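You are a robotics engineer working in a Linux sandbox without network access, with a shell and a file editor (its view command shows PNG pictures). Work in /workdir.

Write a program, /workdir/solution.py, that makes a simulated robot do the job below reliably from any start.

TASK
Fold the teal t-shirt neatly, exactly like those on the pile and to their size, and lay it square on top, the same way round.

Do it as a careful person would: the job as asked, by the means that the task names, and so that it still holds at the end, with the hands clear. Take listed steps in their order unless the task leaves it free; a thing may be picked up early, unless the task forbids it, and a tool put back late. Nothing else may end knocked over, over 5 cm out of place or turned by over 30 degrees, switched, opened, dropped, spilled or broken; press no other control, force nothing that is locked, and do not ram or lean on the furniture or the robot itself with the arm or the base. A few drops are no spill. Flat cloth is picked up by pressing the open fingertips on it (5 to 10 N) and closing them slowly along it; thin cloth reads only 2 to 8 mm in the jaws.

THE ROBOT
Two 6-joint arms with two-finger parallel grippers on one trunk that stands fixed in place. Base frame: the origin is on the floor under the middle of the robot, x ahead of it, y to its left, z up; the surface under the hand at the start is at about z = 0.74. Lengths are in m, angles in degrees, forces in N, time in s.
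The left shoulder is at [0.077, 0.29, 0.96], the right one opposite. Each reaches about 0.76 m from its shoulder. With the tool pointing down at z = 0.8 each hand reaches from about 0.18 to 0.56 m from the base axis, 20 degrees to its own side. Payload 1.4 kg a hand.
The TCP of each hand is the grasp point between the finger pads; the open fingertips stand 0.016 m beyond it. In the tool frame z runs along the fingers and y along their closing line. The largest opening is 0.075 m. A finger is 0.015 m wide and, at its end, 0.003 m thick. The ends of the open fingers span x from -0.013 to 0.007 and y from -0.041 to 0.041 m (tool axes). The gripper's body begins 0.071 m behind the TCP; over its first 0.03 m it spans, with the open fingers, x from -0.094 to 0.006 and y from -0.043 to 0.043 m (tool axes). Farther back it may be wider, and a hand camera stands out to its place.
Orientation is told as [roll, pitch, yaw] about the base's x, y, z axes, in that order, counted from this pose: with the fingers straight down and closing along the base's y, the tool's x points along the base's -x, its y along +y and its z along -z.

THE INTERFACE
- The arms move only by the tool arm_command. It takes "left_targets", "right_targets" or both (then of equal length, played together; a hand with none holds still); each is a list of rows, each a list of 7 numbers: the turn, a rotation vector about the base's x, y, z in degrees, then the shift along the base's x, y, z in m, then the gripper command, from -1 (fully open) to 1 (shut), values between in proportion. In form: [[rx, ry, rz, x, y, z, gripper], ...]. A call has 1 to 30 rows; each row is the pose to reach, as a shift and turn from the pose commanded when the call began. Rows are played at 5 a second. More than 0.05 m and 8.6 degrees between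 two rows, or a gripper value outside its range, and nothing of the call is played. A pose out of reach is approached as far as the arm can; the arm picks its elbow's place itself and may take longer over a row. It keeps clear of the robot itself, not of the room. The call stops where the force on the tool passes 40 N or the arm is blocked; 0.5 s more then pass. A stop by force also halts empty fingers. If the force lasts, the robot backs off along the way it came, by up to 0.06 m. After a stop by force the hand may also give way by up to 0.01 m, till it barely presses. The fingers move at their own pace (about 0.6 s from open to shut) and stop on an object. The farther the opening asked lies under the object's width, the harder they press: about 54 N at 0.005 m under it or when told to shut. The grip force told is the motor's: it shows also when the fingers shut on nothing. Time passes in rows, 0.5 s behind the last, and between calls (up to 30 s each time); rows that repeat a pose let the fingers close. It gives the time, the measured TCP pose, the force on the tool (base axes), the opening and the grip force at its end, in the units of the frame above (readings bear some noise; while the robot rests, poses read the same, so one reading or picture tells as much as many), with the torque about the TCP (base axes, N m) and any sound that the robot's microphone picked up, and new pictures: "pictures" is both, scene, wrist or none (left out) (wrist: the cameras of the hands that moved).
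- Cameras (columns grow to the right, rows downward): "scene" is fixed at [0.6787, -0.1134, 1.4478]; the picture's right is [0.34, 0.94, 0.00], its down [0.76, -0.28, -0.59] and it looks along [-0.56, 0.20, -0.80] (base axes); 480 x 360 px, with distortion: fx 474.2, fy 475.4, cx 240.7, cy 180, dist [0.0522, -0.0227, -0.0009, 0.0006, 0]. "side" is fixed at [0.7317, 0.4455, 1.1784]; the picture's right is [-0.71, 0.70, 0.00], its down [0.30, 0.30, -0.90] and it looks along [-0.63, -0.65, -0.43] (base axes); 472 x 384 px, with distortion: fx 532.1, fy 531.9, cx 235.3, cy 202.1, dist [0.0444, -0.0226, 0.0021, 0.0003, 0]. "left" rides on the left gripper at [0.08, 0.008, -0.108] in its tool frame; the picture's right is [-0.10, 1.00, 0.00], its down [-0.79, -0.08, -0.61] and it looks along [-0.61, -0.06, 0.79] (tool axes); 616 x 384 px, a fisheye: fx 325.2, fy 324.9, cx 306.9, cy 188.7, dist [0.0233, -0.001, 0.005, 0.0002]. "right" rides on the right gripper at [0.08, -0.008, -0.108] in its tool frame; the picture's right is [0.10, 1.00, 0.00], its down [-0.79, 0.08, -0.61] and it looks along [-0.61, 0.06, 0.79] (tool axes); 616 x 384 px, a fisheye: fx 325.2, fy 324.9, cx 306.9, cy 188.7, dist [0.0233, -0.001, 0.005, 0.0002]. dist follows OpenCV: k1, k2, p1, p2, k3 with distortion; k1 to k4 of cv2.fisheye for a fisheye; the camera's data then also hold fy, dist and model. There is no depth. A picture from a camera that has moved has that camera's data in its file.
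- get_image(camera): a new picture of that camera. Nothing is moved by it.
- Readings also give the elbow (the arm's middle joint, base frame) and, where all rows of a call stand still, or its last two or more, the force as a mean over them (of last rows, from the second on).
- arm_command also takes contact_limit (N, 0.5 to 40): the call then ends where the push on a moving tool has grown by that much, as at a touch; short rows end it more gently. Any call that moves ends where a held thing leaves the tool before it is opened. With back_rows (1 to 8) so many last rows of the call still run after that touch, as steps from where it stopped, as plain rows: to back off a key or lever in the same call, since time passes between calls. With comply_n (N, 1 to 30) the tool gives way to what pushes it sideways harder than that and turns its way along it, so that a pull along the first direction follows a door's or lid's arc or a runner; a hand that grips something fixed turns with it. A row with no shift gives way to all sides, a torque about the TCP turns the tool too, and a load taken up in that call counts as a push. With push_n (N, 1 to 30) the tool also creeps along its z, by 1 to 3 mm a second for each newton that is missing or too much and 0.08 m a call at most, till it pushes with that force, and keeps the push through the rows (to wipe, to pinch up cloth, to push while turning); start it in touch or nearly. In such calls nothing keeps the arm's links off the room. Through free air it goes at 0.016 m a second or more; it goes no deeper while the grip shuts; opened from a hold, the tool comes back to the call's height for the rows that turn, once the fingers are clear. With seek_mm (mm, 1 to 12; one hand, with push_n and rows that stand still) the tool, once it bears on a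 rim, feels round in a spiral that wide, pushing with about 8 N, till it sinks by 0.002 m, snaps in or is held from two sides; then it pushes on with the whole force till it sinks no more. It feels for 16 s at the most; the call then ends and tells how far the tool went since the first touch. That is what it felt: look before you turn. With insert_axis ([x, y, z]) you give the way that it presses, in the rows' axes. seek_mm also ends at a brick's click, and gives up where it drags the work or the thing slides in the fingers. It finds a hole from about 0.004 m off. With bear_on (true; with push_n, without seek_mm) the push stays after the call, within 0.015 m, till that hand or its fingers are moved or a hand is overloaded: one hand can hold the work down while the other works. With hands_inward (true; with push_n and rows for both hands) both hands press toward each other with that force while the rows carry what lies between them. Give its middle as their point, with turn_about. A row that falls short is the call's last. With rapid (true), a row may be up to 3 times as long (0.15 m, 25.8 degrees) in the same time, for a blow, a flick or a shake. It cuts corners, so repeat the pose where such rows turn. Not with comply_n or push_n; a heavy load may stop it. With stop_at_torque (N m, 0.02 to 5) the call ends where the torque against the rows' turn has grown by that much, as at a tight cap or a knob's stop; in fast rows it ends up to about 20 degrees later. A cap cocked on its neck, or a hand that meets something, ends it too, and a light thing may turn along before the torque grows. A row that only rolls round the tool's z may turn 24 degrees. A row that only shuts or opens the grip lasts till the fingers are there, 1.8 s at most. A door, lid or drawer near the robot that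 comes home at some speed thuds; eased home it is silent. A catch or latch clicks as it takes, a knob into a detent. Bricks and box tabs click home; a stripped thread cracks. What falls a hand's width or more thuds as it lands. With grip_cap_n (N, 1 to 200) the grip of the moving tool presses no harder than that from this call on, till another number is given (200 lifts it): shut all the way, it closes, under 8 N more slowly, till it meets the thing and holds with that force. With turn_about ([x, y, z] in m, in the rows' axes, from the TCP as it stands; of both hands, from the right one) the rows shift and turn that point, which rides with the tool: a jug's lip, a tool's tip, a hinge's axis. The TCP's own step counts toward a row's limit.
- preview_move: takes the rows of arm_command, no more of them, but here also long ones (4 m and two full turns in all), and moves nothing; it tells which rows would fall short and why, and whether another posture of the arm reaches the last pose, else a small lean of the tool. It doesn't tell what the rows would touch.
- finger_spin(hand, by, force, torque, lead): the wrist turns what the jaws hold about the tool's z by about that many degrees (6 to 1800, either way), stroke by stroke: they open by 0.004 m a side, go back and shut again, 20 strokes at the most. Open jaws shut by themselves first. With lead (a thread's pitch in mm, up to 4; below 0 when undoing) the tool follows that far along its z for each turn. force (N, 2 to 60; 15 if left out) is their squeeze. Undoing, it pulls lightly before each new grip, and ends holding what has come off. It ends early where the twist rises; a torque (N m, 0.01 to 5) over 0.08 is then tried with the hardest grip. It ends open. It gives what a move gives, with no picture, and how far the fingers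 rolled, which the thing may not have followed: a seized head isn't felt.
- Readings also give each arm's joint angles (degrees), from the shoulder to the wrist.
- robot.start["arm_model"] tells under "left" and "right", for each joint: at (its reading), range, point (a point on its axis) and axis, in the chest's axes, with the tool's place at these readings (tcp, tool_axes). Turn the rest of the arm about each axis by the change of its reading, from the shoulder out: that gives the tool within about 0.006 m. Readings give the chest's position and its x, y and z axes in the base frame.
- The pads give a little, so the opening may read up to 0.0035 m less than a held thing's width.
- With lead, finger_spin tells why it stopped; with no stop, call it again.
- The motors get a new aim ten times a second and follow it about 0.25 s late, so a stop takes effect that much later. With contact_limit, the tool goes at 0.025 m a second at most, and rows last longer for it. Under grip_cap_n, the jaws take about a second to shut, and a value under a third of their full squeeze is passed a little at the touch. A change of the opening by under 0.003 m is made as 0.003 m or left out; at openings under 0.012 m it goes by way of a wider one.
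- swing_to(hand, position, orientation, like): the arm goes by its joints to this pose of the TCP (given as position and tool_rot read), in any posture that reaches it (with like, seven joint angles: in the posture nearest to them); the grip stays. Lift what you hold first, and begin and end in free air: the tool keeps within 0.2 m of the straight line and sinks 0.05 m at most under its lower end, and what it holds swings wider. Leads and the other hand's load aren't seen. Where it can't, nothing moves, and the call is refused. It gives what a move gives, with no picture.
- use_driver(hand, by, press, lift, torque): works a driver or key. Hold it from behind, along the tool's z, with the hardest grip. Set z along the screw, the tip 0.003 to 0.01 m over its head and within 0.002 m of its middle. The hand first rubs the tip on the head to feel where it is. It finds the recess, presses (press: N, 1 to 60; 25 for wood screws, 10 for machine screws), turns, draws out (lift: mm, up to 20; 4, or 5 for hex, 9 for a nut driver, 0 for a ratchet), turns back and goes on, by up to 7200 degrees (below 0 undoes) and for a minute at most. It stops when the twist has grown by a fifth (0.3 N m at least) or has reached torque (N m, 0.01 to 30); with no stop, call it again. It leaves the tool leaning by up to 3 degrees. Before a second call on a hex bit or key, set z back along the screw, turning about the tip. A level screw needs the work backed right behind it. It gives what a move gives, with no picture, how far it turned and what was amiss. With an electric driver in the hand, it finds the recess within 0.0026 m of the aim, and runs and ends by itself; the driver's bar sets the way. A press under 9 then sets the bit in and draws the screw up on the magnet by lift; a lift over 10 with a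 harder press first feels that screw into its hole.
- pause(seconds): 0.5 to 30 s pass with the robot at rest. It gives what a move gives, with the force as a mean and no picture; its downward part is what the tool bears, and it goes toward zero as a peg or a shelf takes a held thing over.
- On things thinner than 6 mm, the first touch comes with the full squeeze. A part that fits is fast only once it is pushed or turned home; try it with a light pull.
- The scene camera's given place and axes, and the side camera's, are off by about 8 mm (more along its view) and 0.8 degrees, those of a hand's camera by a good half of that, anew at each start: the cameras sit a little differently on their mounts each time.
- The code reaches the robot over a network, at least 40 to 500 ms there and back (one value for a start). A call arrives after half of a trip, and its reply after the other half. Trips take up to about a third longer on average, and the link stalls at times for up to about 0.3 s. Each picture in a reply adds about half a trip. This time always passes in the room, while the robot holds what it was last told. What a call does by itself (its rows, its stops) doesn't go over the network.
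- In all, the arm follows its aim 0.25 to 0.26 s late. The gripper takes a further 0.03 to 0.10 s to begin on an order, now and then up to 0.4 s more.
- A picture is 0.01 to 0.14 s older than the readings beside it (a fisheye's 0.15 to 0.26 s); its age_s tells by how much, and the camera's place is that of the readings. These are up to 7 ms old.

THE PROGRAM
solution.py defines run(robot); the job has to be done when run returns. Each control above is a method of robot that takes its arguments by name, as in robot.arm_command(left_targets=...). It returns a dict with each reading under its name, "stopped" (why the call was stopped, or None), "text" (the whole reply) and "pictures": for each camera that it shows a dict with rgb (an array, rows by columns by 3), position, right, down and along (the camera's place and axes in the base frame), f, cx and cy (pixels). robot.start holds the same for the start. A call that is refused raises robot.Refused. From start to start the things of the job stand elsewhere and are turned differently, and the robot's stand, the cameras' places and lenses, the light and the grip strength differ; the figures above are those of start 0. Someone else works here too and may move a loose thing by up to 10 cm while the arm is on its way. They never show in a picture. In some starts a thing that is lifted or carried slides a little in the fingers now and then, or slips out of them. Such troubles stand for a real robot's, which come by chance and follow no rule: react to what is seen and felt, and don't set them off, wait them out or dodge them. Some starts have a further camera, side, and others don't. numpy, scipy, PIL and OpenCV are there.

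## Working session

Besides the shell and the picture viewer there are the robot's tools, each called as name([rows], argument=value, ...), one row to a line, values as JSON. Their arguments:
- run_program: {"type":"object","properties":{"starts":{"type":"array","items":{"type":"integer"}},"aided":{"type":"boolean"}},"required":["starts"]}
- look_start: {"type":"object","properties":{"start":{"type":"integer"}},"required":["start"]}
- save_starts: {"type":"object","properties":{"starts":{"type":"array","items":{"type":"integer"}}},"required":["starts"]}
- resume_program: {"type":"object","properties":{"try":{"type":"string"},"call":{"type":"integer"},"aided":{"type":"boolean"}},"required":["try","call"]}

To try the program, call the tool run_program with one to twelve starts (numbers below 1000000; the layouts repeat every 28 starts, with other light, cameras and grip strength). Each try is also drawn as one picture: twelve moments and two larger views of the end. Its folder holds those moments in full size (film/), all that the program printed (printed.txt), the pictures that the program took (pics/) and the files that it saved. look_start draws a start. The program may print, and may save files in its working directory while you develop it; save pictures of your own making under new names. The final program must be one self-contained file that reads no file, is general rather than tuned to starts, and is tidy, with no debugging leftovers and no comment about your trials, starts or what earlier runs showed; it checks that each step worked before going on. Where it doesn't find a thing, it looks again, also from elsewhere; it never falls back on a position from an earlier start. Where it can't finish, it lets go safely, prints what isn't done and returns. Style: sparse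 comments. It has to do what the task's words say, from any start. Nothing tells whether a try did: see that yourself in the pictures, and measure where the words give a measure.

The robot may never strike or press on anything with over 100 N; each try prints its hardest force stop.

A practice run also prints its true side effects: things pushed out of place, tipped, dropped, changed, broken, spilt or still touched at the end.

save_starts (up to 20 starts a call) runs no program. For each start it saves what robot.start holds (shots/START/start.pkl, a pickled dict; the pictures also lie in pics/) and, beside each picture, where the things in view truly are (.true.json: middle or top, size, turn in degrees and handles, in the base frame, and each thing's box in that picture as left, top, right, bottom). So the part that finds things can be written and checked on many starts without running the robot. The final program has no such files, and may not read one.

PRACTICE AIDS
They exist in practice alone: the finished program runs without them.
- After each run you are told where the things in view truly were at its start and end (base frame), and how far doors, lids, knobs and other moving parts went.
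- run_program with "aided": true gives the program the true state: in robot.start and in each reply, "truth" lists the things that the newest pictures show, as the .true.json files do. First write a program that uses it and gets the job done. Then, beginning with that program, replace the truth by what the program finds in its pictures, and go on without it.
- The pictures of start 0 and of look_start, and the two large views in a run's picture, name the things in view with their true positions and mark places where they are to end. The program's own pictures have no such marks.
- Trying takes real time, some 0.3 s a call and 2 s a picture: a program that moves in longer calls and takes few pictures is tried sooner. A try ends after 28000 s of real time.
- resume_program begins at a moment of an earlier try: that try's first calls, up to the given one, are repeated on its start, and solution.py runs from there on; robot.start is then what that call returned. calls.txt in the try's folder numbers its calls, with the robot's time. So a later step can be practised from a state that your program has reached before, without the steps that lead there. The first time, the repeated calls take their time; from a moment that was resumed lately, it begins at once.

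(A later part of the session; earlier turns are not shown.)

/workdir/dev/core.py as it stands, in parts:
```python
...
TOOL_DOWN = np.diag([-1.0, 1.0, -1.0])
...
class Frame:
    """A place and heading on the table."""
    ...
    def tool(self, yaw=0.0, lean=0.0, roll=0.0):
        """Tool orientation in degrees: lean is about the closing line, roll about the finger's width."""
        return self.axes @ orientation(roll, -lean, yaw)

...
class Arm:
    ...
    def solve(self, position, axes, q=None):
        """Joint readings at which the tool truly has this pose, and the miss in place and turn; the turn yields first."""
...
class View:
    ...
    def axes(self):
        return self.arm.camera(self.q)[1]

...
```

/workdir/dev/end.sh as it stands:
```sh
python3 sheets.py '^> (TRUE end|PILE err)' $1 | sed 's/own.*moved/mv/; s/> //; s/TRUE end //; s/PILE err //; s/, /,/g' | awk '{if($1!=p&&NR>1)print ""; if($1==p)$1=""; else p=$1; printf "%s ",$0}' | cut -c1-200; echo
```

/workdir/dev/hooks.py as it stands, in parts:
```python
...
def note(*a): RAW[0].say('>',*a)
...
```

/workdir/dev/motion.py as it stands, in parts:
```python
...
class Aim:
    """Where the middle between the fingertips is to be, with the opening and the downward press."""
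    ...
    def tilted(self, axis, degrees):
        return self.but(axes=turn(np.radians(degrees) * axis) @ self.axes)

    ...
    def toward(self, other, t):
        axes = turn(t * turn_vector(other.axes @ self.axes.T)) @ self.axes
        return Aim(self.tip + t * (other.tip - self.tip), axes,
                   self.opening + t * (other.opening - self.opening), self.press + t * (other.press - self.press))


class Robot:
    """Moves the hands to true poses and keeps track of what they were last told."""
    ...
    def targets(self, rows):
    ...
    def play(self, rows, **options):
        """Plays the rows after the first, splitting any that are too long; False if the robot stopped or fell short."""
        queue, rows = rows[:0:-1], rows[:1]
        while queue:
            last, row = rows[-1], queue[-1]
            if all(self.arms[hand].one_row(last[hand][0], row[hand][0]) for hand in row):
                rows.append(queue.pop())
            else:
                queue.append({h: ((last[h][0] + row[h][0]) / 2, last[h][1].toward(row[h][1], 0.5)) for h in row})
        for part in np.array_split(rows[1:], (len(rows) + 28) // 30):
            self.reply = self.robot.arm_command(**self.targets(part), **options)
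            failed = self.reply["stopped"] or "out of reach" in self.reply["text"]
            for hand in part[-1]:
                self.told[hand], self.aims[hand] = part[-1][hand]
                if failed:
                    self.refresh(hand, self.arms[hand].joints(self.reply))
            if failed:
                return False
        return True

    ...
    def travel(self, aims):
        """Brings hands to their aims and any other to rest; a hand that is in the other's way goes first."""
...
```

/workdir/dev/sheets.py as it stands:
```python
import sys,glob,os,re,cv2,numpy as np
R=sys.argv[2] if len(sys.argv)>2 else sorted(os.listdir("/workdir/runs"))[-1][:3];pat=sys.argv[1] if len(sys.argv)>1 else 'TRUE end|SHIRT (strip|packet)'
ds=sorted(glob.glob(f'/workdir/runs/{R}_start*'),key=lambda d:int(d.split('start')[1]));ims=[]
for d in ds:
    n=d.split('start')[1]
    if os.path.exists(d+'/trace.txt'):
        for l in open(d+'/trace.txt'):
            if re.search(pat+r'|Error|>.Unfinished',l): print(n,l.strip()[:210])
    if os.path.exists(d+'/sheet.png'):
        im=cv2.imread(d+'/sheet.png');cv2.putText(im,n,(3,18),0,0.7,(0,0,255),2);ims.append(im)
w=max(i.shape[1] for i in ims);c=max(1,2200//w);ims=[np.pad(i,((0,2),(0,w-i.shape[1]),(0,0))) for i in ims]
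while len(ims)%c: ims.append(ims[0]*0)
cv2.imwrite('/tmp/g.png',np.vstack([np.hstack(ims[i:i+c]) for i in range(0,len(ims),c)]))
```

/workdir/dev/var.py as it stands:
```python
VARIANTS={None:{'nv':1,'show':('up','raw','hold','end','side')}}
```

run_program(starts=[5,12,13,14,16,18,19,20,24,25,26,27], aided=true)

```text
start 5: the program ran to its end; ended at 254 s after 82 calls; force stops 0; side effects: none; picture: runs/035_start5/film.png
truly, at the start (base frame, m): teal t-shirt middle [0.485, 0.113, 0.742], its own corners (two of the hem, then the upper outer ends) [[0.255, -0.055, 0.742], [0.252, 0.278, 0.742], [0.597, 0.366, 0.743], [0.602, -0.138, 0.743]], the middle of its top edge [0.688, 0.115, 0.742], 100% lying open; folded teal t-shirt middle [0.334, -0.321, 0.792], turned -74.0 degrees; folded teal t-shirt middle [0.346, -0.319, 0.771], turned -72.0 degrees; folded teal t-shirt middle [0.338, -0.313, 0.75], turned -75.0 degrees
truly, at the end (base frame, m): teal t-shirt middle [0.303, -0.33, 0.818], its own corners (two of the hem, then the upper outer ends) [[0.38, -0.263, 0.813], [0.384, -0.342, 0.812], [0.346, -0.301, 0.824], [0.368, -0.341, 0.818]], the middle of its top edge [0.411, -0.307, 0.804], 27% lying open; folded teal t-shirt middle [0.334, -0.321, 0.792], turned -74.0 degrees; folded teal t-shirt middle [0.346, -0.319, 0.771], turned -72.0 degrees; folded teal t-shirt middle [0.338, -0.313, 0.75], turned -75.0 degrees

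start 12: the program ran to its end; ended at 220 s after 83 calls; force stops 0; side effects: none; picture: runs/035_start12/film.png
truly, at the start (base frame, m): teal t-shirt middle [0.48, -0.055, 0.742], its own corners (two of the hem, then the upper outer ends) [[0.252, -0.227, 0.742], [0.245, 0.106, 0.742], [0.589, 0.2, 0.743], [0.601, -0.305, 0.742]], the middle of its top edge [0.683, -0.051, 0.742], 100% lying open; folded teal t-shirt middle [0.416, -0.481, 0.792], turned -84.0 degrees; folded teal t-shirt middle [0.428, -0.476, 0.771], turned -83.0 degrees; folded teal t-shirt middle [0.422, -0.473, 0.75], turned -85.0 degrees
truly, at the end (base frame, m): teal t-shirt middle [0.41, -0.482, 0.819], its own corners (two of the hem, then the upper outer ends) [[0.501, -0.438, 0.804], [0.502, -0.51, 0.807], [0.463, -0.474, 0.823], [0.469, -0.527, 0.822]], the middle of its top edge [0.519, -0.49, 0.804], 27% lying open; folded teal t-shirt middle [0.416, -0.481, 0.792], turned -84.0 degrees; folded teal t-shirt middle [0.428, -0.476, 0.771], turned -83.0 degrees; folded teal t-shirt middle [0.422, -0.473, 0.75], turned -85.0 degrees

start 13: the program ran to its end; ended at 240 s after 89 calls; force stops 0; side effects: none; picture: runs/035_start13/film.png
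truly, at the start (base frame, m): teal t-shirt middle [0.474, 0.005, 0.742], its own corners (two of the hem, then the upper outer ends) [[0.231, -0.144, 0.742], [0.255, 0.188, 0.742], [0.607, 0.249, 0.743], [0.57, -0.255, 0.743]], the middle of its top edge [0.676, -0.009, 0.742], 100% lying open; folded teal t-shirt middle [0.479, -0.452, 0.792], turned -64.0 degrees; folded teal t-shirt middle [0.489, -0.453, 0.771], turned -63.0 degrees; folded teal t-shirt middle [0.481, -0.451, 0.75], turned -65.0 degrees
truly, at the end (base frame, m): teal t-shirt middle [0.46, -0.461, 0.818], its own corners (two of the hem, then the upper outer ends) [[0.516, -0.382, 0.809], [0.574, -0.457, 0.809], [0.513, -0.423, 0.824], [0.529, -0.479, 0.823]], the middle of its top edge [0.556, -0.43, 0.812], 26% lying open; folded teal t-shirt middle [0.479, -0.452, 0.792], turned -64.0 degrees; folded teal t-shirt middle [0.489, -0.453, 0.771], turned -63.0 degrees; folded teal t-shirt middle [0.481, -0.451, 0.75], turned -65.0 degrees

start 14: the program ran to its end; ended at 243 s after 83 calls; force stops 0; side effects: none; picture: runs/035_start14/film.png
truly, at the start (base frame, m): teal t-shirt middle [0.477, -0.042, 0.742], its own corners (two of the hem, then the upper outer ends) [[0.26, -0.227, 0.742], [0.232, 0.105, 0.742], [0.571, 0.219, 0.743], [0.613, -0.284, 0.743]], the middle of its top edge [0.679, -0.025, 0.742], 100% lying open; folded teal t-shirt middle [0.459, -0.471, 0.792], turned -96.0 degrees; folded teal t-shirt middle [0.469, -0.478, 0.771], turned -95.0 degrees; folded teal t-shirt middle [0.463, -0.474, 0.75], turned -98.0 degrees
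truly, at the end (base frame, m): teal t-shirt middle [0.451, -0.468, 0.817], its own corners (two of the hem, then the upper outer ends) [[0.548, -0.422, 0.816], [0.563, -0.499, 0.821], [0.499, -0.456, 0.813], [0.504, -0.516, 0.812]], the middle of its top edge [0.556, -0.479, 0.811], 26% lying open; folded teal t-shirt middle [0.459, -0.471, 0.792], turned -96.0 degrees; folded teal t-shirt middle [0.469, -0.478, 0.771], turned -95.0 degrees; folded teal t-shirt middle [0.463, -0.474, 0.75], turned -98.0 degrees

start 16: the program ran to its end; ended at 199 s after 74 calls; force stops 0; side effects: none; picture: runs/035_start16/film.png
truly, at the start (base frame, m): teal t-shirt middle [0.574, 0.123, 0.742], its own corners (two of the hem, then the upper outer ends) [[0.373, -0.08, 0.742], [0.318, 0.249, 0.742], [0.646, 0.391, 0.743], [0.729, -0.107, 0.743]], the middle of its top edge [0.774, 0.156, 0.742], 100% lying open; folded teal t-shirt middle [0.559, -0.318, 0.792], turned -67.0 degrees
truly, at the end (base frame, m): teal t-shirt middle [0.374, -0.015, 0.757], its own corners (two of the hem, then the upper outer ends) [[0.411, 0.061, 0.75], [0.443, -0.048, 0.754], [0.422, 0.019, 0.748], [0.427, -0.032, 0.757]], the middle of its top edge [0.492, 0.017, 0.742], 27% lying open; folded teal t-shirt middle [0.559, -0.318, 0.792], turned -67.0 degrees; folded teal t-shirt middle [0.569, -0.32, 0.771], turned -66.0 degrees; folded teal t-shirt middle [0.562, -0.315, 0.75], turned -68.0 degrees
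<run_path>.Unfinished: the folded shirt lies out of reach

start 18: the program ran to its end; ended at 243 s after 83 calls; force stops 0; side effects: none; picture: runs/035_start18/film.png
truly, at the start (base frame, m): teal t-shirt middle [0.487, 0.001, 0.742], its own corners (two of the hem, then the upper outer ends) [[0.307, -0.22, 0.742], [0.22, 0.101, 0.742], [0.532, 0.275, 0.743], [0.664, -0.212, 0.743]], the middle of its top edge [0.683, 0.055, 0.742], 100% lying open; folded teal t-shirt middle [0.435, -0.43, 0.792], turned -65.0 degrees; folded teal t-shirt middle [0.445, -0.432, 0.771], turned -64.0 degrees; folded teal t-shirt middle [0.437, -0.429, 0.75], turned -67.0 degrees
truly, at the end (base frame, m): teal t-shirt middle [0.427, -0.431, 0.82], its own corners (two of the hem, then the upper outer ends) [[0.487, -0.356, 0.81], [0.532, -0.443, 0.811], [0.478, -0.4, 0.821], [0.492, -0.443, 0.82]], the middle of its top edge [0.528, -0.379, 0.804], 28% lying open; folded teal t-shirt middle [0.435, -0.43, 0.792], turned -65.0 degrees; folded teal t-shirt middle [0.445, -0.432, 0.771], turned -64.0 degrees; folded teal t-shirt middle [0.437, -0.429, 0.75], turned -67.0 degrees

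start 19: the program ran to its end; ended at 268 s after 90 calls; force stops 0; side effects: none; picture: runs/035_start19/film.png
truly, at the start (base frame, m): teal t-shirt middle [0.486, -0.007, 0.742], its own corners (two of the hem, then the upper outer ends) [[0.239, -0.149, 0.742], [0.273, 0.182, 0.742], [0.626, 0.233, 0.743], [0.575, -0.27, 0.743]], the middle of its top edge [0.688, -0.027, 0.742], 100% lying open; folded teal t-shirt middle [0.295, -0.397, 0.792], turned -90.0 degrees; folded teal t-shirt middle [0.308, -0.398, 0.771], turned -89.0 degrees; folded teal t-shirt middle [0.3, -0.395, 0.75], turned -91.0 degrees
truly, at the end (base frame, m): teal t-shirt middle [0.297, -0.395, 0.817], its own corners (two of the hem, then the upper outer ends) [[0.385, -0.342, 0.804], [0.399, -0.402, 0.813], [0.338, -0.372, 0.827], [0.358, -0.445, 0.812]], the middle of its top edge [0.407, -0.404, 0.812], 25% lying open; folded teal t-shirt middle [0.295, -0.397, 0.792], turned -90.0 degrees; folded teal t-shirt middle [0.308, -0.398, 0.771], turned -89.0 degrees; folded teal t-shirt middle [0.3, -0.395, 0.75], turned -91.0 degrees

start 20: the program ran to its end; ended at 266 s after 89 calls; force stops 0; side effects: none; picture: runs/035_start20/film.png
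truly, at the start (base frame, m): teal t-shirt middle [0.458, 0.11, 0.742], its own corners (two of the hem, then the upper outer ends) [[0.201, -0.013, 0.742], [0.259, 0.314, 0.742], [0.615, 0.338, 0.743], [0.527, -0.159, 0.743]], the middle of its top edge [0.658, 0.074, 0.742], 100% lying open; folded teal t-shirt middle [0.356, -0.314, 0.792], turned -99.0 degrees; folded teal t-shirt middle [0.366, -0.323, 0.771], turned -98.0 degrees; folded teal t-shirt middle [0.36, -0.318, 0.75], turned -100.0 degrees
truly, at the end (base frame, m): teal t-shirt middle [0.341, -0.313, 0.817], its own corners (two of the hem, then the upper outer ends) [[0.442, -0.312, 0.807], [0.425, -0.355, 0.807], [0.407, -0.306, 0.818], [0.381, -0.377, 0.813]], the middle of its top edge [0.451, -0.319, 0.806], 25% lying open; folded teal t-shirt middle [0.356, -0.314, 0.792], turned -99.0 degrees; folded teal t-shirt middle [0.366, -0.323, 0.771], turned -98.0 degrees; folded teal t-shirt middle [0.36, -0.318, 0.75], turned -100.0 degrees

start 24: the program ran to its end; ended at 242 s after 92 calls; force stops 0; side effects: none; picture: runs/035_start24/film.png
truly, at the start (base frame, m): teal t-shirt middle [0.49, 0.125, 0.742], its own corners (two of the hem, then the upper outer ends) [[0.265, -0.05, 0.742], [0.252, 0.283, 0.742], [0.595, 0.382, 0.743], [0.614, -0.123, 0.743]], the middle of its top edge [0.693, 0.133, 0.742], 100% lying open; folded teal t-shirt middle [0.476, -0.351, 0.792], turned -117.0 degrees; folded teal t-shirt middle [0.483, -0.353, 0.771], turned -116.0 degrees; folded teal t-shirt middle [0.479, -0.345, 0.75], turned -119.0 degrees
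truly, at the end (base frame, m): teal t-shirt middle [0.467, -0.352, 0.819], its own corners (two of the hem, then the upper outer ends) [[0.568, -0.381, 0.812], [0.536, -0.415, 0.813], [0.515, -0.366, 0.822], [0.499, -0.413, 0.817]], the middle of its top edge [0.549, -0.414, 0.804], 26% lying open; folded teal t-shirt middle [0.476, -0.351, 0.792], turned -117.0 degrees; folded teal t-shirt middle [0.483, -0.353, 0.771], turned -116.0 degrees; folded teal t-shirt middle [0.479, -0.345, 0.75], turned -119.0 degrees

start 25: the program ran to its end; ended at 258 s after 90 calls; force stops 0; side effects: none; picture: runs/035_start25/film.png
truly, at the start (base frame, m): teal t-shirt middle [0.423, -0.094, 0.742], its own corners (two of the hem, then the upper outer ends) [[0.223, -0.298, 0.742], [0.167, 0.031, 0.742], [0.493, 0.174, 0.743], [0.579, -0.323, 0.743]], the middle of its top edge [0.623, -0.06, 0.742], 100% lying open; folded teal t-shirt middle [0.469, -0.533, 0.792], turned -109.0 degrees; folded teal t-shirt middle [0.477, -0.54, 0.771], turned -107.0 degrees; folded teal t-shirt middle [0.472, -0.531, 0.75], turned -110.0 degrees
truly, at the end (base frame, m): teal t-shirt middle [0.46, -0.524, 0.818], its own corners (two of the hem, then the upper outer ends) [[0.551, -0.513, 0.815], [0.552, -0.584, 0.817], [0.528, -0.52, 0.826], [0.511, -0.579, 0.818]], the middle of its top edge [0.563, -0.555, 0.804], 28% lying open; folded teal t-shirt middle [0.469, -0.533, 0.792], turned -109.0 degrees; folded teal t-shirt middle [0.477, -0.54, 0.771], turned -107.0 degrees; folded teal t-shirt middle [0.472, -0.531, 0.75], turned -110.0 degrees

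start 26: the program ran to its end; ended at 270 s after 98 calls; force stops 0; side effects: none; picture: runs/035_start26/film.png
truly, at the start (base frame, m): teal t-shirt middle [0.44, 0.122, 0.742], its own corners (two of the hem, then the upper outer ends) [[0.227, -0.067, 0.742], [0.193, 0.265, 0.742], [0.529, 0.385, 0.743], [0.58, -0.117, 0.743]], the middle of its top edge [0.642, 0.143, 0.742], 100% lying open; folded teal t-shirt middle [0.401, -0.319, 0.792], turned -110.0 degrees; folded teal t-shirt middle [0.408, -0.326, 0.771], turned -109.0 degrees; folded teal t-shirt middle [0.404, -0.317, 0.75], turned -111.0 degrees
truly, at the end (base frame, m): teal t-shirt middle [0.385, -0.312, 0.818], its own corners (two of the hem, then the upper outer ends) [[0.472, -0.335, 0.811], [0.458, -0.358, 0.817], [0.448, -0.307, 0.823], [0.421, -0.388, 0.818]], the middle of its top edge [0.488, -0.357, 0.804], 27% lying open; folded teal t-shirt middle [0.4, -0.319, 0.792], turned -110.0 degrees; folded teal t-shirt middle [0.408, -0.326, 0.771], turned -109.0 degrees; folded teal t-shirt middle [0.404, -0.317, 0.75], turned -111.0 degrees

start 27: the program ran to its end; ended at 239 s after 83 calls; force stops 0; side effects: none; picture: runs/035_start27/film.png
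truly, at the start (base frame, m): teal t-shirt middle [0.494, -0.035, 0.742], its own corners (two of the hem, then the upper outer ends) [[0.303, -0.247, 0.742], [0.233, 0.079, 0.742], [0.553, 0.236, 0.743], [0.659, -0.257, 0.743]], the middle of its top edge [0.692, 0.008, 0.742], 100% lying open; folded teal t-shirt middle [0.453, -0.531, 0.792], turned -67.0 degrees; folded teal t-shirt middle [0.463, -0.533, 0.771], turned -66.0 degrees; folded teal t-shirt middle [0.456, -0.528, 0.75], turned -69.0 degrees
truly, at the end (base frame, m): teal t-shirt middle [0.43, -0.539, 0.821], its own corners (two of the hem, then the upper outer ends) [[0.511, -0.474, 0.807], [0.48, -0.536, 0.816], [0.459, -0.463, 0.834], [0.486, -0.554, 0.821]], the middle of its top edge [0.535, -0.507, 0.804], 25% lying open; folded teal t-shirt middle [0.453, -0.531, 0.792], turned -67.0 degrees; folded teal t-shirt middle [0.463, -0.533, 0.771], turned -66.0 degrees; folded teal t-shirt middle [0.456, -0.528, 0.75], turned -69.0 degrees
```

```bash
cd /workdir/dev; sh end.sh; grep -A30 'SHIRT packet' /workdir/runs/035_start16/trace.txt | grep -E '^>|File|Unfin' | tail -9 | cut -c1-150; grep -h -A1 '^> tilts' /workdir/runs/035_start{5,19}/trace.txt | cut -c1-150; grep -h '   !' /workdir/runs/035_start*/trace.txt | cut -c1-120 | sort | uniq -c
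```

```text
5 [-11.   0.] 1.6 [207. 178.] 0.794  top 0.845 c [-32,0] neck [78,-8] cor [[-131,-85],[78,-96],[71,95],[-130,75]] mv [-0. -0.] 
12 [-1.  2.] 0.9 [208. 178.] 0.796  top 0.843 c [-6,0] neck [101,-20] cor [[-113,-74],[93,-103],[104,75],[-102,79]] mv [-0. -0.] 
13 [-13.   4.] 1.1 [208. 179.] 0.796  top 0.848 c [-21,0] neck [79,-14] cor [[-116,-74],[69,-108],[84,77],[-121,78]] mv [-0. -0.] 
14 [-10.  -1.] 0.8 [208. 180.] 0.794  top 0.842 c [-8,2] neck [97,2] cor [[94,-83],[85,92],[-118,68],[-99,-85]] mv [-0. -0.] 
16 <run_path>.Unfinished: the folded shirt lies out of reach 
18 [3. 4.] 0.8 [207. 177.] 0.798  top 0.845 c [-8,2] neck [106,7] cor [[-101,-77],[104,-91],[92,104],[-114,75]] mv [-0. -0.] 
19 [-9.  0.] 1.5 [203. 176.] 0.804  top 0.845 c [2,2] neck [112,-7] cor [[-93,-80],[103,-93],[101,91],[-97,78]] mv [-0. -0.] 
20 [-16.  -3.] 2.1 [206. 179.] 0.796  top 0.838 c [-15,-1] neck [95,10] cor [[89,-87],[88,96],[-117,73],[-116,-70]] mv [-0. -0.] 
24 [1. 1.] 1.2 [205. 179.] 0.8  top 0.848 c [-8,-5] neck [94,-23] cor [[89,-103],[100,80],[-102,81],[-116,-74]] mv [-0. -0.] 
25 [-4.  2.] 0.9 [208. 179.] 0.796  top 0.844 c [-11,6] neck [96,10] cor [[104,-85],[80,105],[-122,73],[-103,-82]] mv [-0. -0.] 
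26 [ 0. -1.] 2.0 [207. 180.] 0.798  top 0.842 c [-16,1] neck [96,-6] cor [[85,-100],[91,90],[-113,85],[-123,-69]] mv [-1. -0.] 
27 [-1. -0.] 0.5 [209. 175.] 0.798  top 0.846 c [-24,2] neck [85,-10] cor [[-118,-80],[78,-95],[82,86],[-118,74]] mv [-0. -0.] 

> SHIRT packet [381. -26.] 15.4 [214.  85.  88.   2.]
> tilts -90 [[60, 0], [60, 0], [55, 0], [45, 0], [40, 0], [35, 0]]
  File "solution.py", line 1143, in run
  File "solution.py", line 1193, in experiment
  File "solution.py", line 1098, in fold_and_stack
  File "solution.py", line 1062, in carry
  File "solution.py", line 1009, in take_edge
    raise Unfinished("the folded shirt lies out of reach")
<run_path>.Unfinished: the folded shirt lies out of reach
> tilts -90 [[60, 0], [60, 0], [55, 0], [45, 0], [40, 0], [35, 0]]
> pick right 15 0
--
> tilts -90 [[60, 0], [60, 0], [55, 0], [45, 0], [40, 0], [35, 0]]
> pick right 15 0
      2       ! left hand out of reach, approached as far as the arm can: row 10 (row 10: the arm would meet the other arm; shor
      1       ! left hand out of reach, approached as far as the arm can: row 11 (row 11: the arm would meet the other arm; shor
      1       ! left hand out of reach, approached as far as the arm can: row 3 (row 3: the arm would meet the robot's body; sho
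      1       ! left hand out of reach, approached as far as the arm can: row 5 (row 5: the arm would meet the robot's body; sho
      3       ! right hand out of reach, approached as far as the arm can: row 1 (row 1: the arm would meet the robot's body; sh
      2       ! right hand out of reach, approached as far as the arm can: row 10 (row 10: the arm would meet the other arm; sho
      1       ! right hand out of reach, approached as far as the arm can: row 10 (row 10: the arm would meet the robot's body; 
      1       ! right hand out of reach, approached as far as the arm can: row 2 (row 2: the arm would meet the robot's body; sh
      1       ! right hand out of reach, approached as far as the arm can: row 5 (row 5: the arm would meet the robot's body; sh
     11       ! taken
```

View /tmp/g.png

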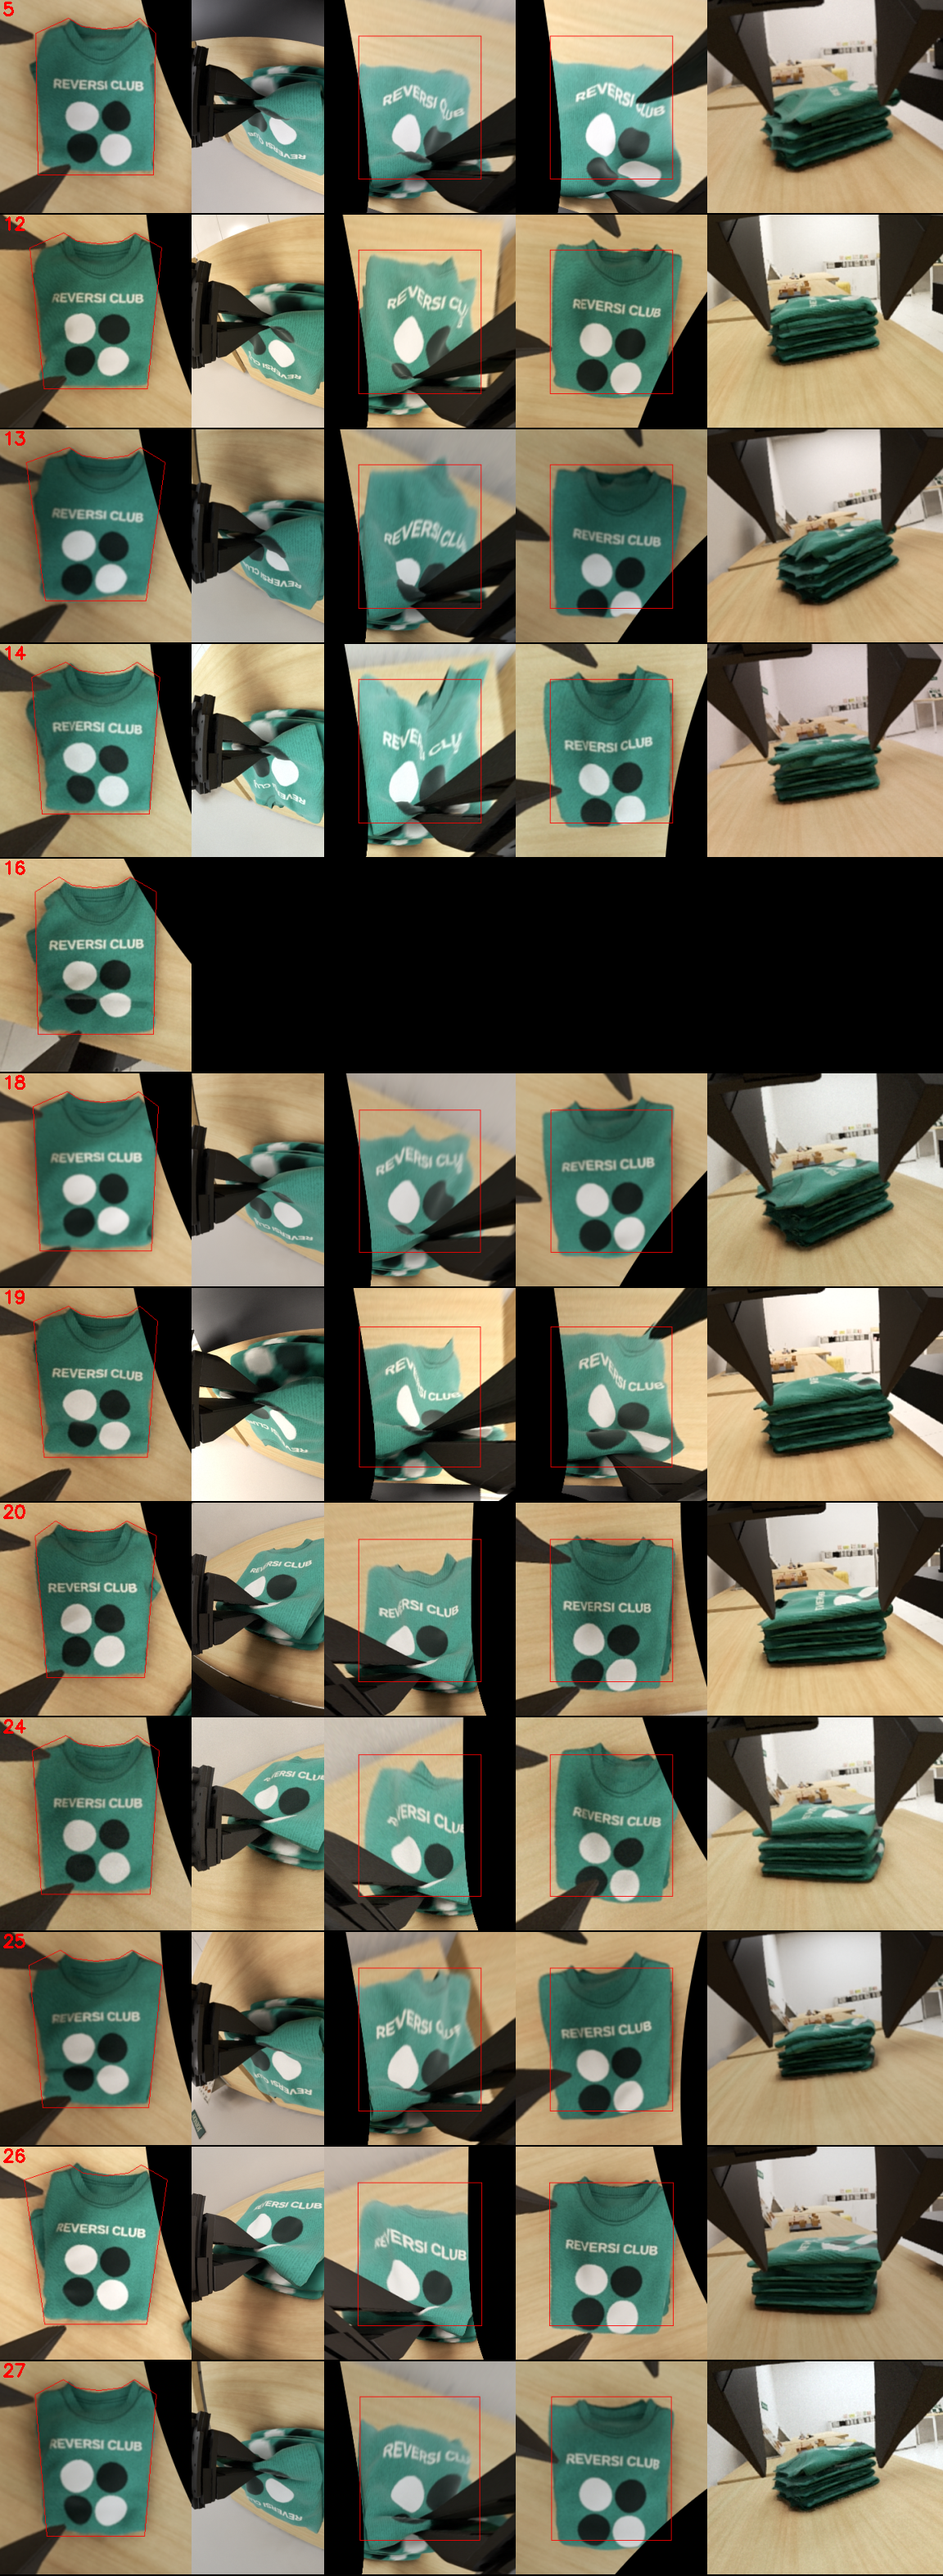

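```bash
cd /workdir/runs; for s in 5 12 13 14 16 18 19 20 24 25 26 27; do grep -B2 'out of reach,' 035_start$s/trace.txt | sed "s/^/$s /; s/hand out of reach, approached as far as the arm can//; s/arm_command//; s/wall [0-9]*//" | cut -c1-210 | grep -v '^[0-9]* --'; done
```

```text
5 #61  t=193.9   | l n21 [0.288, -0.014, 0.785] F[1, 1, 1] w6.8 g43 | r n21 [0.35, -0.111, 0.776] F[4, 2, -2] w8.1 g13
5 #62  t=196.0   | l n8 [0.261, -0.028, 0.783] F[0, 2, 1] w35.5 g0 | r n8 [0.318, -0.129, 0.775] F[2, 1, -3] w35.5 g0
5       ! left : row 5 (row 5: the arm would meet the robot's body; short by 0.005 m and 0.0 degrees)
5 > HOLD neck [202. -11.]
5 #75  t=237.0   | r n8 [0.229, -0.355, 0.835] F[2, -2, 0] w34.9 g0
5       ! right : row 2 (row 2: the arm would meet the robot's body; short by 0.005 m and 0.0 degrees)
5 #76  t=238.8   | r n22 [0.24, -0.352, 0.848] F[5, 0, 4] w74.3 g0
5       ! right : row 1 (row 1: the arm would meet the robot's body; short by 0.009 m and 6.0 degrees)
16 #68  t=184.0   | l n21 [0.274, -0.016, 0.784] F[0, 2, 4] w8.3 g10 | r n21 [0.338, -0.116, 0.774] F[3, 2, 0] w6.5 g42
16 #69  t=185.3   | l n8 [0.258, -0.025, 0.783] F[0, 1, 0] w35.2 g0 | r n8 [0.316, -0.13, 0.773] F[2, 2, 0] w35.5 g0
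16       ! left : row 3 (row 3: the arm would meet the robot's body; short by 0.007 m and 0.0 degrees)
19 #80  t=247.2   | r n23 [0.442, -0.388, 1.056] F[-2, 2, -2] w7.3 g48
19 #81  t=250.0   | r n10 [0.214, -0.402, 0.846] F[1, -1, 0] w7.3 g46
19       ! right : row 10 (row 10: the arm would meet the robot's body; short by 0.023 m and 3.0 degrees)
19 > HOLD neck [223. -10.]
19 #83  t=252.9   | r n8 [0.212, -0.4, 0.845] F[0, 0, 0] w17.5 g1
19       ! right : row 1 (row 1: the arm would meet the robot's body; short by 0.009 m and 0.0 degrees)
19 #84  t=253.9   | r n22 [0.225, -0.4, 0.86] F[2, -2, 5] w74.5 g0
19       ! right : row 1 (row 1: the arm would meet the robot's body; short by 0.008 m and 6.0 degrees)
20 > HOLD neck [215.   9.]
20 #82  t=245.7   | r n8 [0.226, -0.299, 0.843] F[1, -1, 0] w34.9 g0
20       ! right : row 5 (row 5: the arm would meet the robot's body; short by 0.01 m and 0.0 degrees)
24 > slide [ 0.04 -0.11  0.29 -0.11] [-22. -44.] -4.0
24 #20  t=44.8   | l n16 [0.38, 0.118, 0.895] F[0, 1, 0] w75.0 g0 | r n16 [0.51, -0.016, 0.886] F[-2, -2, 0] w75.0 g0
24       ! left : row 11 (row 11: the arm would meet the other arm; short by 0.021 m and 4.0 degrees)
24 > slide [ 0.04 -0.11  0.29 -0.11] [-22. -42.] -4.0
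24 #24  t=54.0   | l n15 [0.364, 0.104, 0.897] F[-1, 3, 1] w75.0 g0 | r n15 [0.506, -0.043, 0.889] F[-5, -4, 0] w75.0 g0
24       ! left : row 10 (row 10: the arm would meet the other arm; short by 0.016 m and 4.0 degrees)
24       ! right : row 10 (row 10: the arm would meet the other arm; short by 0.009 m and 3.0 degrees)
24 > slide [ 0.04 -0.11  0.29 -0.11] [-22. -42.] -4.0
24 #27  t=60.9   | l n15 [0.366, 0.103, 0.892] F[-2, 1, 0] w75.0 g0 | r n15 [0.505, -0.042, 0.892] F[-7, -5, -1] w75.0 g0
24       ! left : row 10 (row 10: the arm would meet the other arm; short by 0.019 m and 5.0 degrees)
24       ! right : row 10 (row 10: the arm would meet the other arm; short by 0.008 m and 2.0 degrees)
```

```bash
cd /workdir/runs; grep -l preview */trace.txt */printed.txt 2>/dev/null | head; grep -h -A3 preview $(grep -l preview */trace.txt | head -1) | head -12 | cut -c1-400; for s in 5 12 13 14 18 19 20 24 25 26 27; do echo $s $(grep -E 'HOLD|PILE err|SHIRT packet' 035_start$s/trace.txt | tail -3 | cut -c3-) $(grep -o 'c \[.*\] cor' 035_start$s/trace.txt) $(grep -A3 '> still' 035_start$s/trace.txt | tail -3 | grep -o 'w[0-9.]* g[0-9]*'| tr '\n' ' '); done | sed 's/SHIRT packet//'
```

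```text
5  [377. -23.] 27.0 [216. 84. 87. -13.] HOLD neck [202. -11.] PILE err [-11. 0.] 1.6 [207. 178.] 0.794 c [-32, 0] neck [78, -8] cor w7.7 g14 w7.0 g11 w7.0 g11
12  [375. -27.] 33.8 [217. 76. 97. -6.] HOLD neck [206. -24.] PILE err [-1. 2.] 0.9 [208. 178.] 0.796 c [-6, 0] neck [101, -20] cor w7.4 g11 w7.0 g7 w7.0 g7
13  [379. -27.] 30.0 [221. 74. 101. -14.] HOLD neck [199. -19.] PILE err [-13. 4.] 1.1 [208. 179.] 0.796 c [-21, 0] neck [79, -14] cor w7.8 g21 w7.0 g16 w7.0 g16
14  [378. -21.] 32.9 [223. 78. 93. -9.] HOLD neck [212. 2.] PILE err [-10. -1.] 0.8 [208. 180.] 0.794 c [-8, 2] neck [97, 2] cor w6.8 g30 w6.6 g28 w6.5 g28
18  [376. -28.] 30.7 [211. 82. 91. -10.] HOLD neck [207. 3.] PILE err [3. 4.] 0.8 [207. 177.] 0.798 c [-8, 2] neck [106, 7] cor w5.5 g28 w4.3 g55 w4.3 g55
19  [374. -27.] 28.8 [223. 75. 90. -12.] HOLD neck [223. -10.] PILE err [-9. 0.] 1.5 [203. 176.] 0.804 c [2, 2] neck [112, -7] cor w8.0 g50 w7.7 g48 w7.3 g48
20  [379. -31.] 27.7 [215. 72. 88. 7.] HOLD neck [215. 9.] PILE err [-16. -3.] 2.1 [206. 179.] 0.796 c [-15, -1] neck [95, 10] cor w8.3 g15 w7.9 g14 w7.9 g13
24  [378. -20.] 31.8 [212. 80. 92. -8.] HOLD neck [195. -26.] PILE err [1. 1.] 1.2 [205. 179.] 0.8 c [-8, -5] neck [94, -23] cor w6.7 g21 w6.4 g19 w6.2 g18
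25  [372. -18.] 36.7 [214. 78. 98. -0.] HOLD neck [205. 7.] PILE err [-4. 2.] 0.9 [208. 179.] 0.796 c [-11, 6] neck [96, 10] cor w7.8 g22 w7.5 g19 w7.2 g18
26  [380. -25.] 31.8 [212. 74. 104. -14.] HOLD neck [199. -8.] PILE err [ 0. -1.] 2.0 [207. 180.] 0.798 c [-16, 1] neck [96, -6] cor w8.7 g25 w8.0 g21 w8.0 g21
27  [378. -30.] 28.5 [215. 71. 89. -5.] HOLD neck [190. -11.] PILE err [-1. -0.] 0.5 [209. 175.] 0.798 c [-24, 2] neck [85, -10] cor w8.5 g20 w7.8 g16 w7.8 g16
```

```bash
cd /workdir/dev; cat > e13.py <<'E'

def experiment(raw):
    RAW.append(raw);robot=Robot(raw);h='right';import re
    robot.travel({h:Aim([0.36,-0.35,0.95],TOOL_DOWN)})
    first=True
    for y in (-0.05,-0.35,-0.5):
      for yaw in (90,-90):
        for z in (0.765,0.82,0.86,0.91):
            out=[]
            for tilt in (0,15,35,55):
                f=Frame(0,y,np.radians(25 if y>-0.1 else 0));A=lambda x,z:Aim([x,y,z],f.tool(yaw,0),0.035).tilted(-f.axes[:,1],tilt)
                aims=[robot.aims[h].toward(A(0.36,0.95),0.5),A(0.36,0.95),A(0.36,z)]+[A(x,z) for x in np.arange(0.3,0.095,-0.01)]
                rows=[{h:(robot.arms[h].solve(a.tcp,a.axes)[0],a)} for a in aims]
                r=raw.r.preview_move(**robot.targets(rows));t=r['text']
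                if first: note(list(r),t[:700]);first=False
                m=re.search(r'row (\d+): the arm would meet the robot',t)
                out.append('%.2f'%aims[int(m[1])-1].tip[0] if m else '--')
            note(y,yaw,z,out)
E
echo 'VARIANTS={}' > var.py; python3 mk.py core.py motion.py pile.py survey.py job.py devlog.py hooks.py e13.py var.py
```

```text
46 keys
```

run_program(starts=[19])

```text
start 19: the program ran to its end; ended at 38 s after 98 calls; force stops 0; side effects: none; picture: runs/036_start19/film.png
truly, at the start (base frame, m): teal t-shirt middle [0.486, -0.007, 0.742], its own corners (two of the hem, then the upper outer ends) [[0.239, -0.149, 0.742], [0.273, 0.182, 0.742], [0.626, 0.233, 0.743], [0.575, -0.27, 0.743]], the middle of its top edge [0.688, -0.027, 0.742], 100% lying open; folded teal t-shirt middle [0.295, -0.397, 0.792], turned -90.0 degrees; folded teal t-shirt middle [0.308, -0.398, 0.771], turned -89.0 degrees; folded teal t-shirt middle [0.3, -0.395, 0.75], turned -91.0 degrees
truly, at the end (base frame, m): teal t-shirt middle [0.486, -0.007, 0.742], its own corners (two of the hem, then the upper outer ends) [[0.239, -0.149, 0.742], [0.273, 0.182, 0.742], [0.626, 0.233, 0.743], [0.575, -0.27, 0.743]], the middle of its top edge [0.688, -0.027, 0.742], 100% lying open; folded teal t-shirt middle [0.295, -0.397, 0.792], turned -90.0 degrees; folded teal t-shirt middle [0.308, -0.398, 0.771], turned -89.0 degrees; folded teal t-shirt middle [0.3, -0.395, 0.75], turned -91.0 degrees
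```

```bash
cat /workdir/runs/036_start19/trace.txt | tr -d "'"
```

```text
#1 arm_command t=1.7 wall 1  | l n5 [0.323, 0.301, 0.986] F[3, 0, 1] w74.9 g0
#2 arm_command t=3.7 wall 1  | r n6 [0.36, -0.351, 0.968] F[-3, 1, -1] w74.9 g0
> [stopped, text, right hand would fall short, pictures] right hand would fall short: row 9, 10, 11, 12, 13, 14, 15, 16, 17, 18, 19, 20, 21, 22, 23, 24 (row 9: the arm would meet the robots body; short by 0.009 m and 0.0 degrees; no clear posture reaches the last pose from here)
> -0.05 90 0.765 [0.25, 0.27, 0.29, 0.30]
> -0.05 90 0.82 [0.22, 0.24, 0.28, 0.29]
> -0.05 90 0.86 [--, 0.20, 0.22, 0.29]
> -0.05 90 0.91 [--, --, 0.13, 0.17]
> -0.05 -90 0.765 [0.21, 0.23, 0.27, 0.30]
> -0.05 -90 0.82 [0.20, 0.22, 0.25, 0.25]
> -0.05 -90 0.86 [0.13, 0.20, 0.21, 0.25]
> -0.05 -90 0.91 [--, --, --, --]
> -0.35 90 0.765 [0.22, 0.24, 0.25, --]
> -0.35 90 0.82 [0.21, 0.22, 0.25, 0.26]
> -0.35 90 0.86 [0.18, 0.20, 0.24, 0.27]
> -0.35 90 0.91 [0.18, 0.20, 0.22, 0.28]
> -0.35 -90 0.765 [0.22, 0.24, 0.26, 0.30]
> -0.35 -90 0.82 [0.21, 0.22, 0.26, 0.26]
> -0.35 -90 0.86 [0.17, 0.20, 0.21, 0.26]
> -0.35 -90 0.91 [0.16, 0.18, 0.20, 0.22]
> -0.5 90 0.765 [0.20, 0.22, 0.24, 0.30]
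> -0.5 90 0.82 [--, 0.20, 0.23, 0.24]
> -0.5 90 0.86 [--, --, --, 0.22]
> -0.5 90 0.91 [--, --, --, --]
> -0.5 -90 0.765 [--, --, 0.25, 0.29]
> -0.5 -90 0.82 [--, --, --, --]
> -0.5 -90 0.86 [--, --, --, --]
> -0.5 -90 0.91 [--, --, --, --]
```

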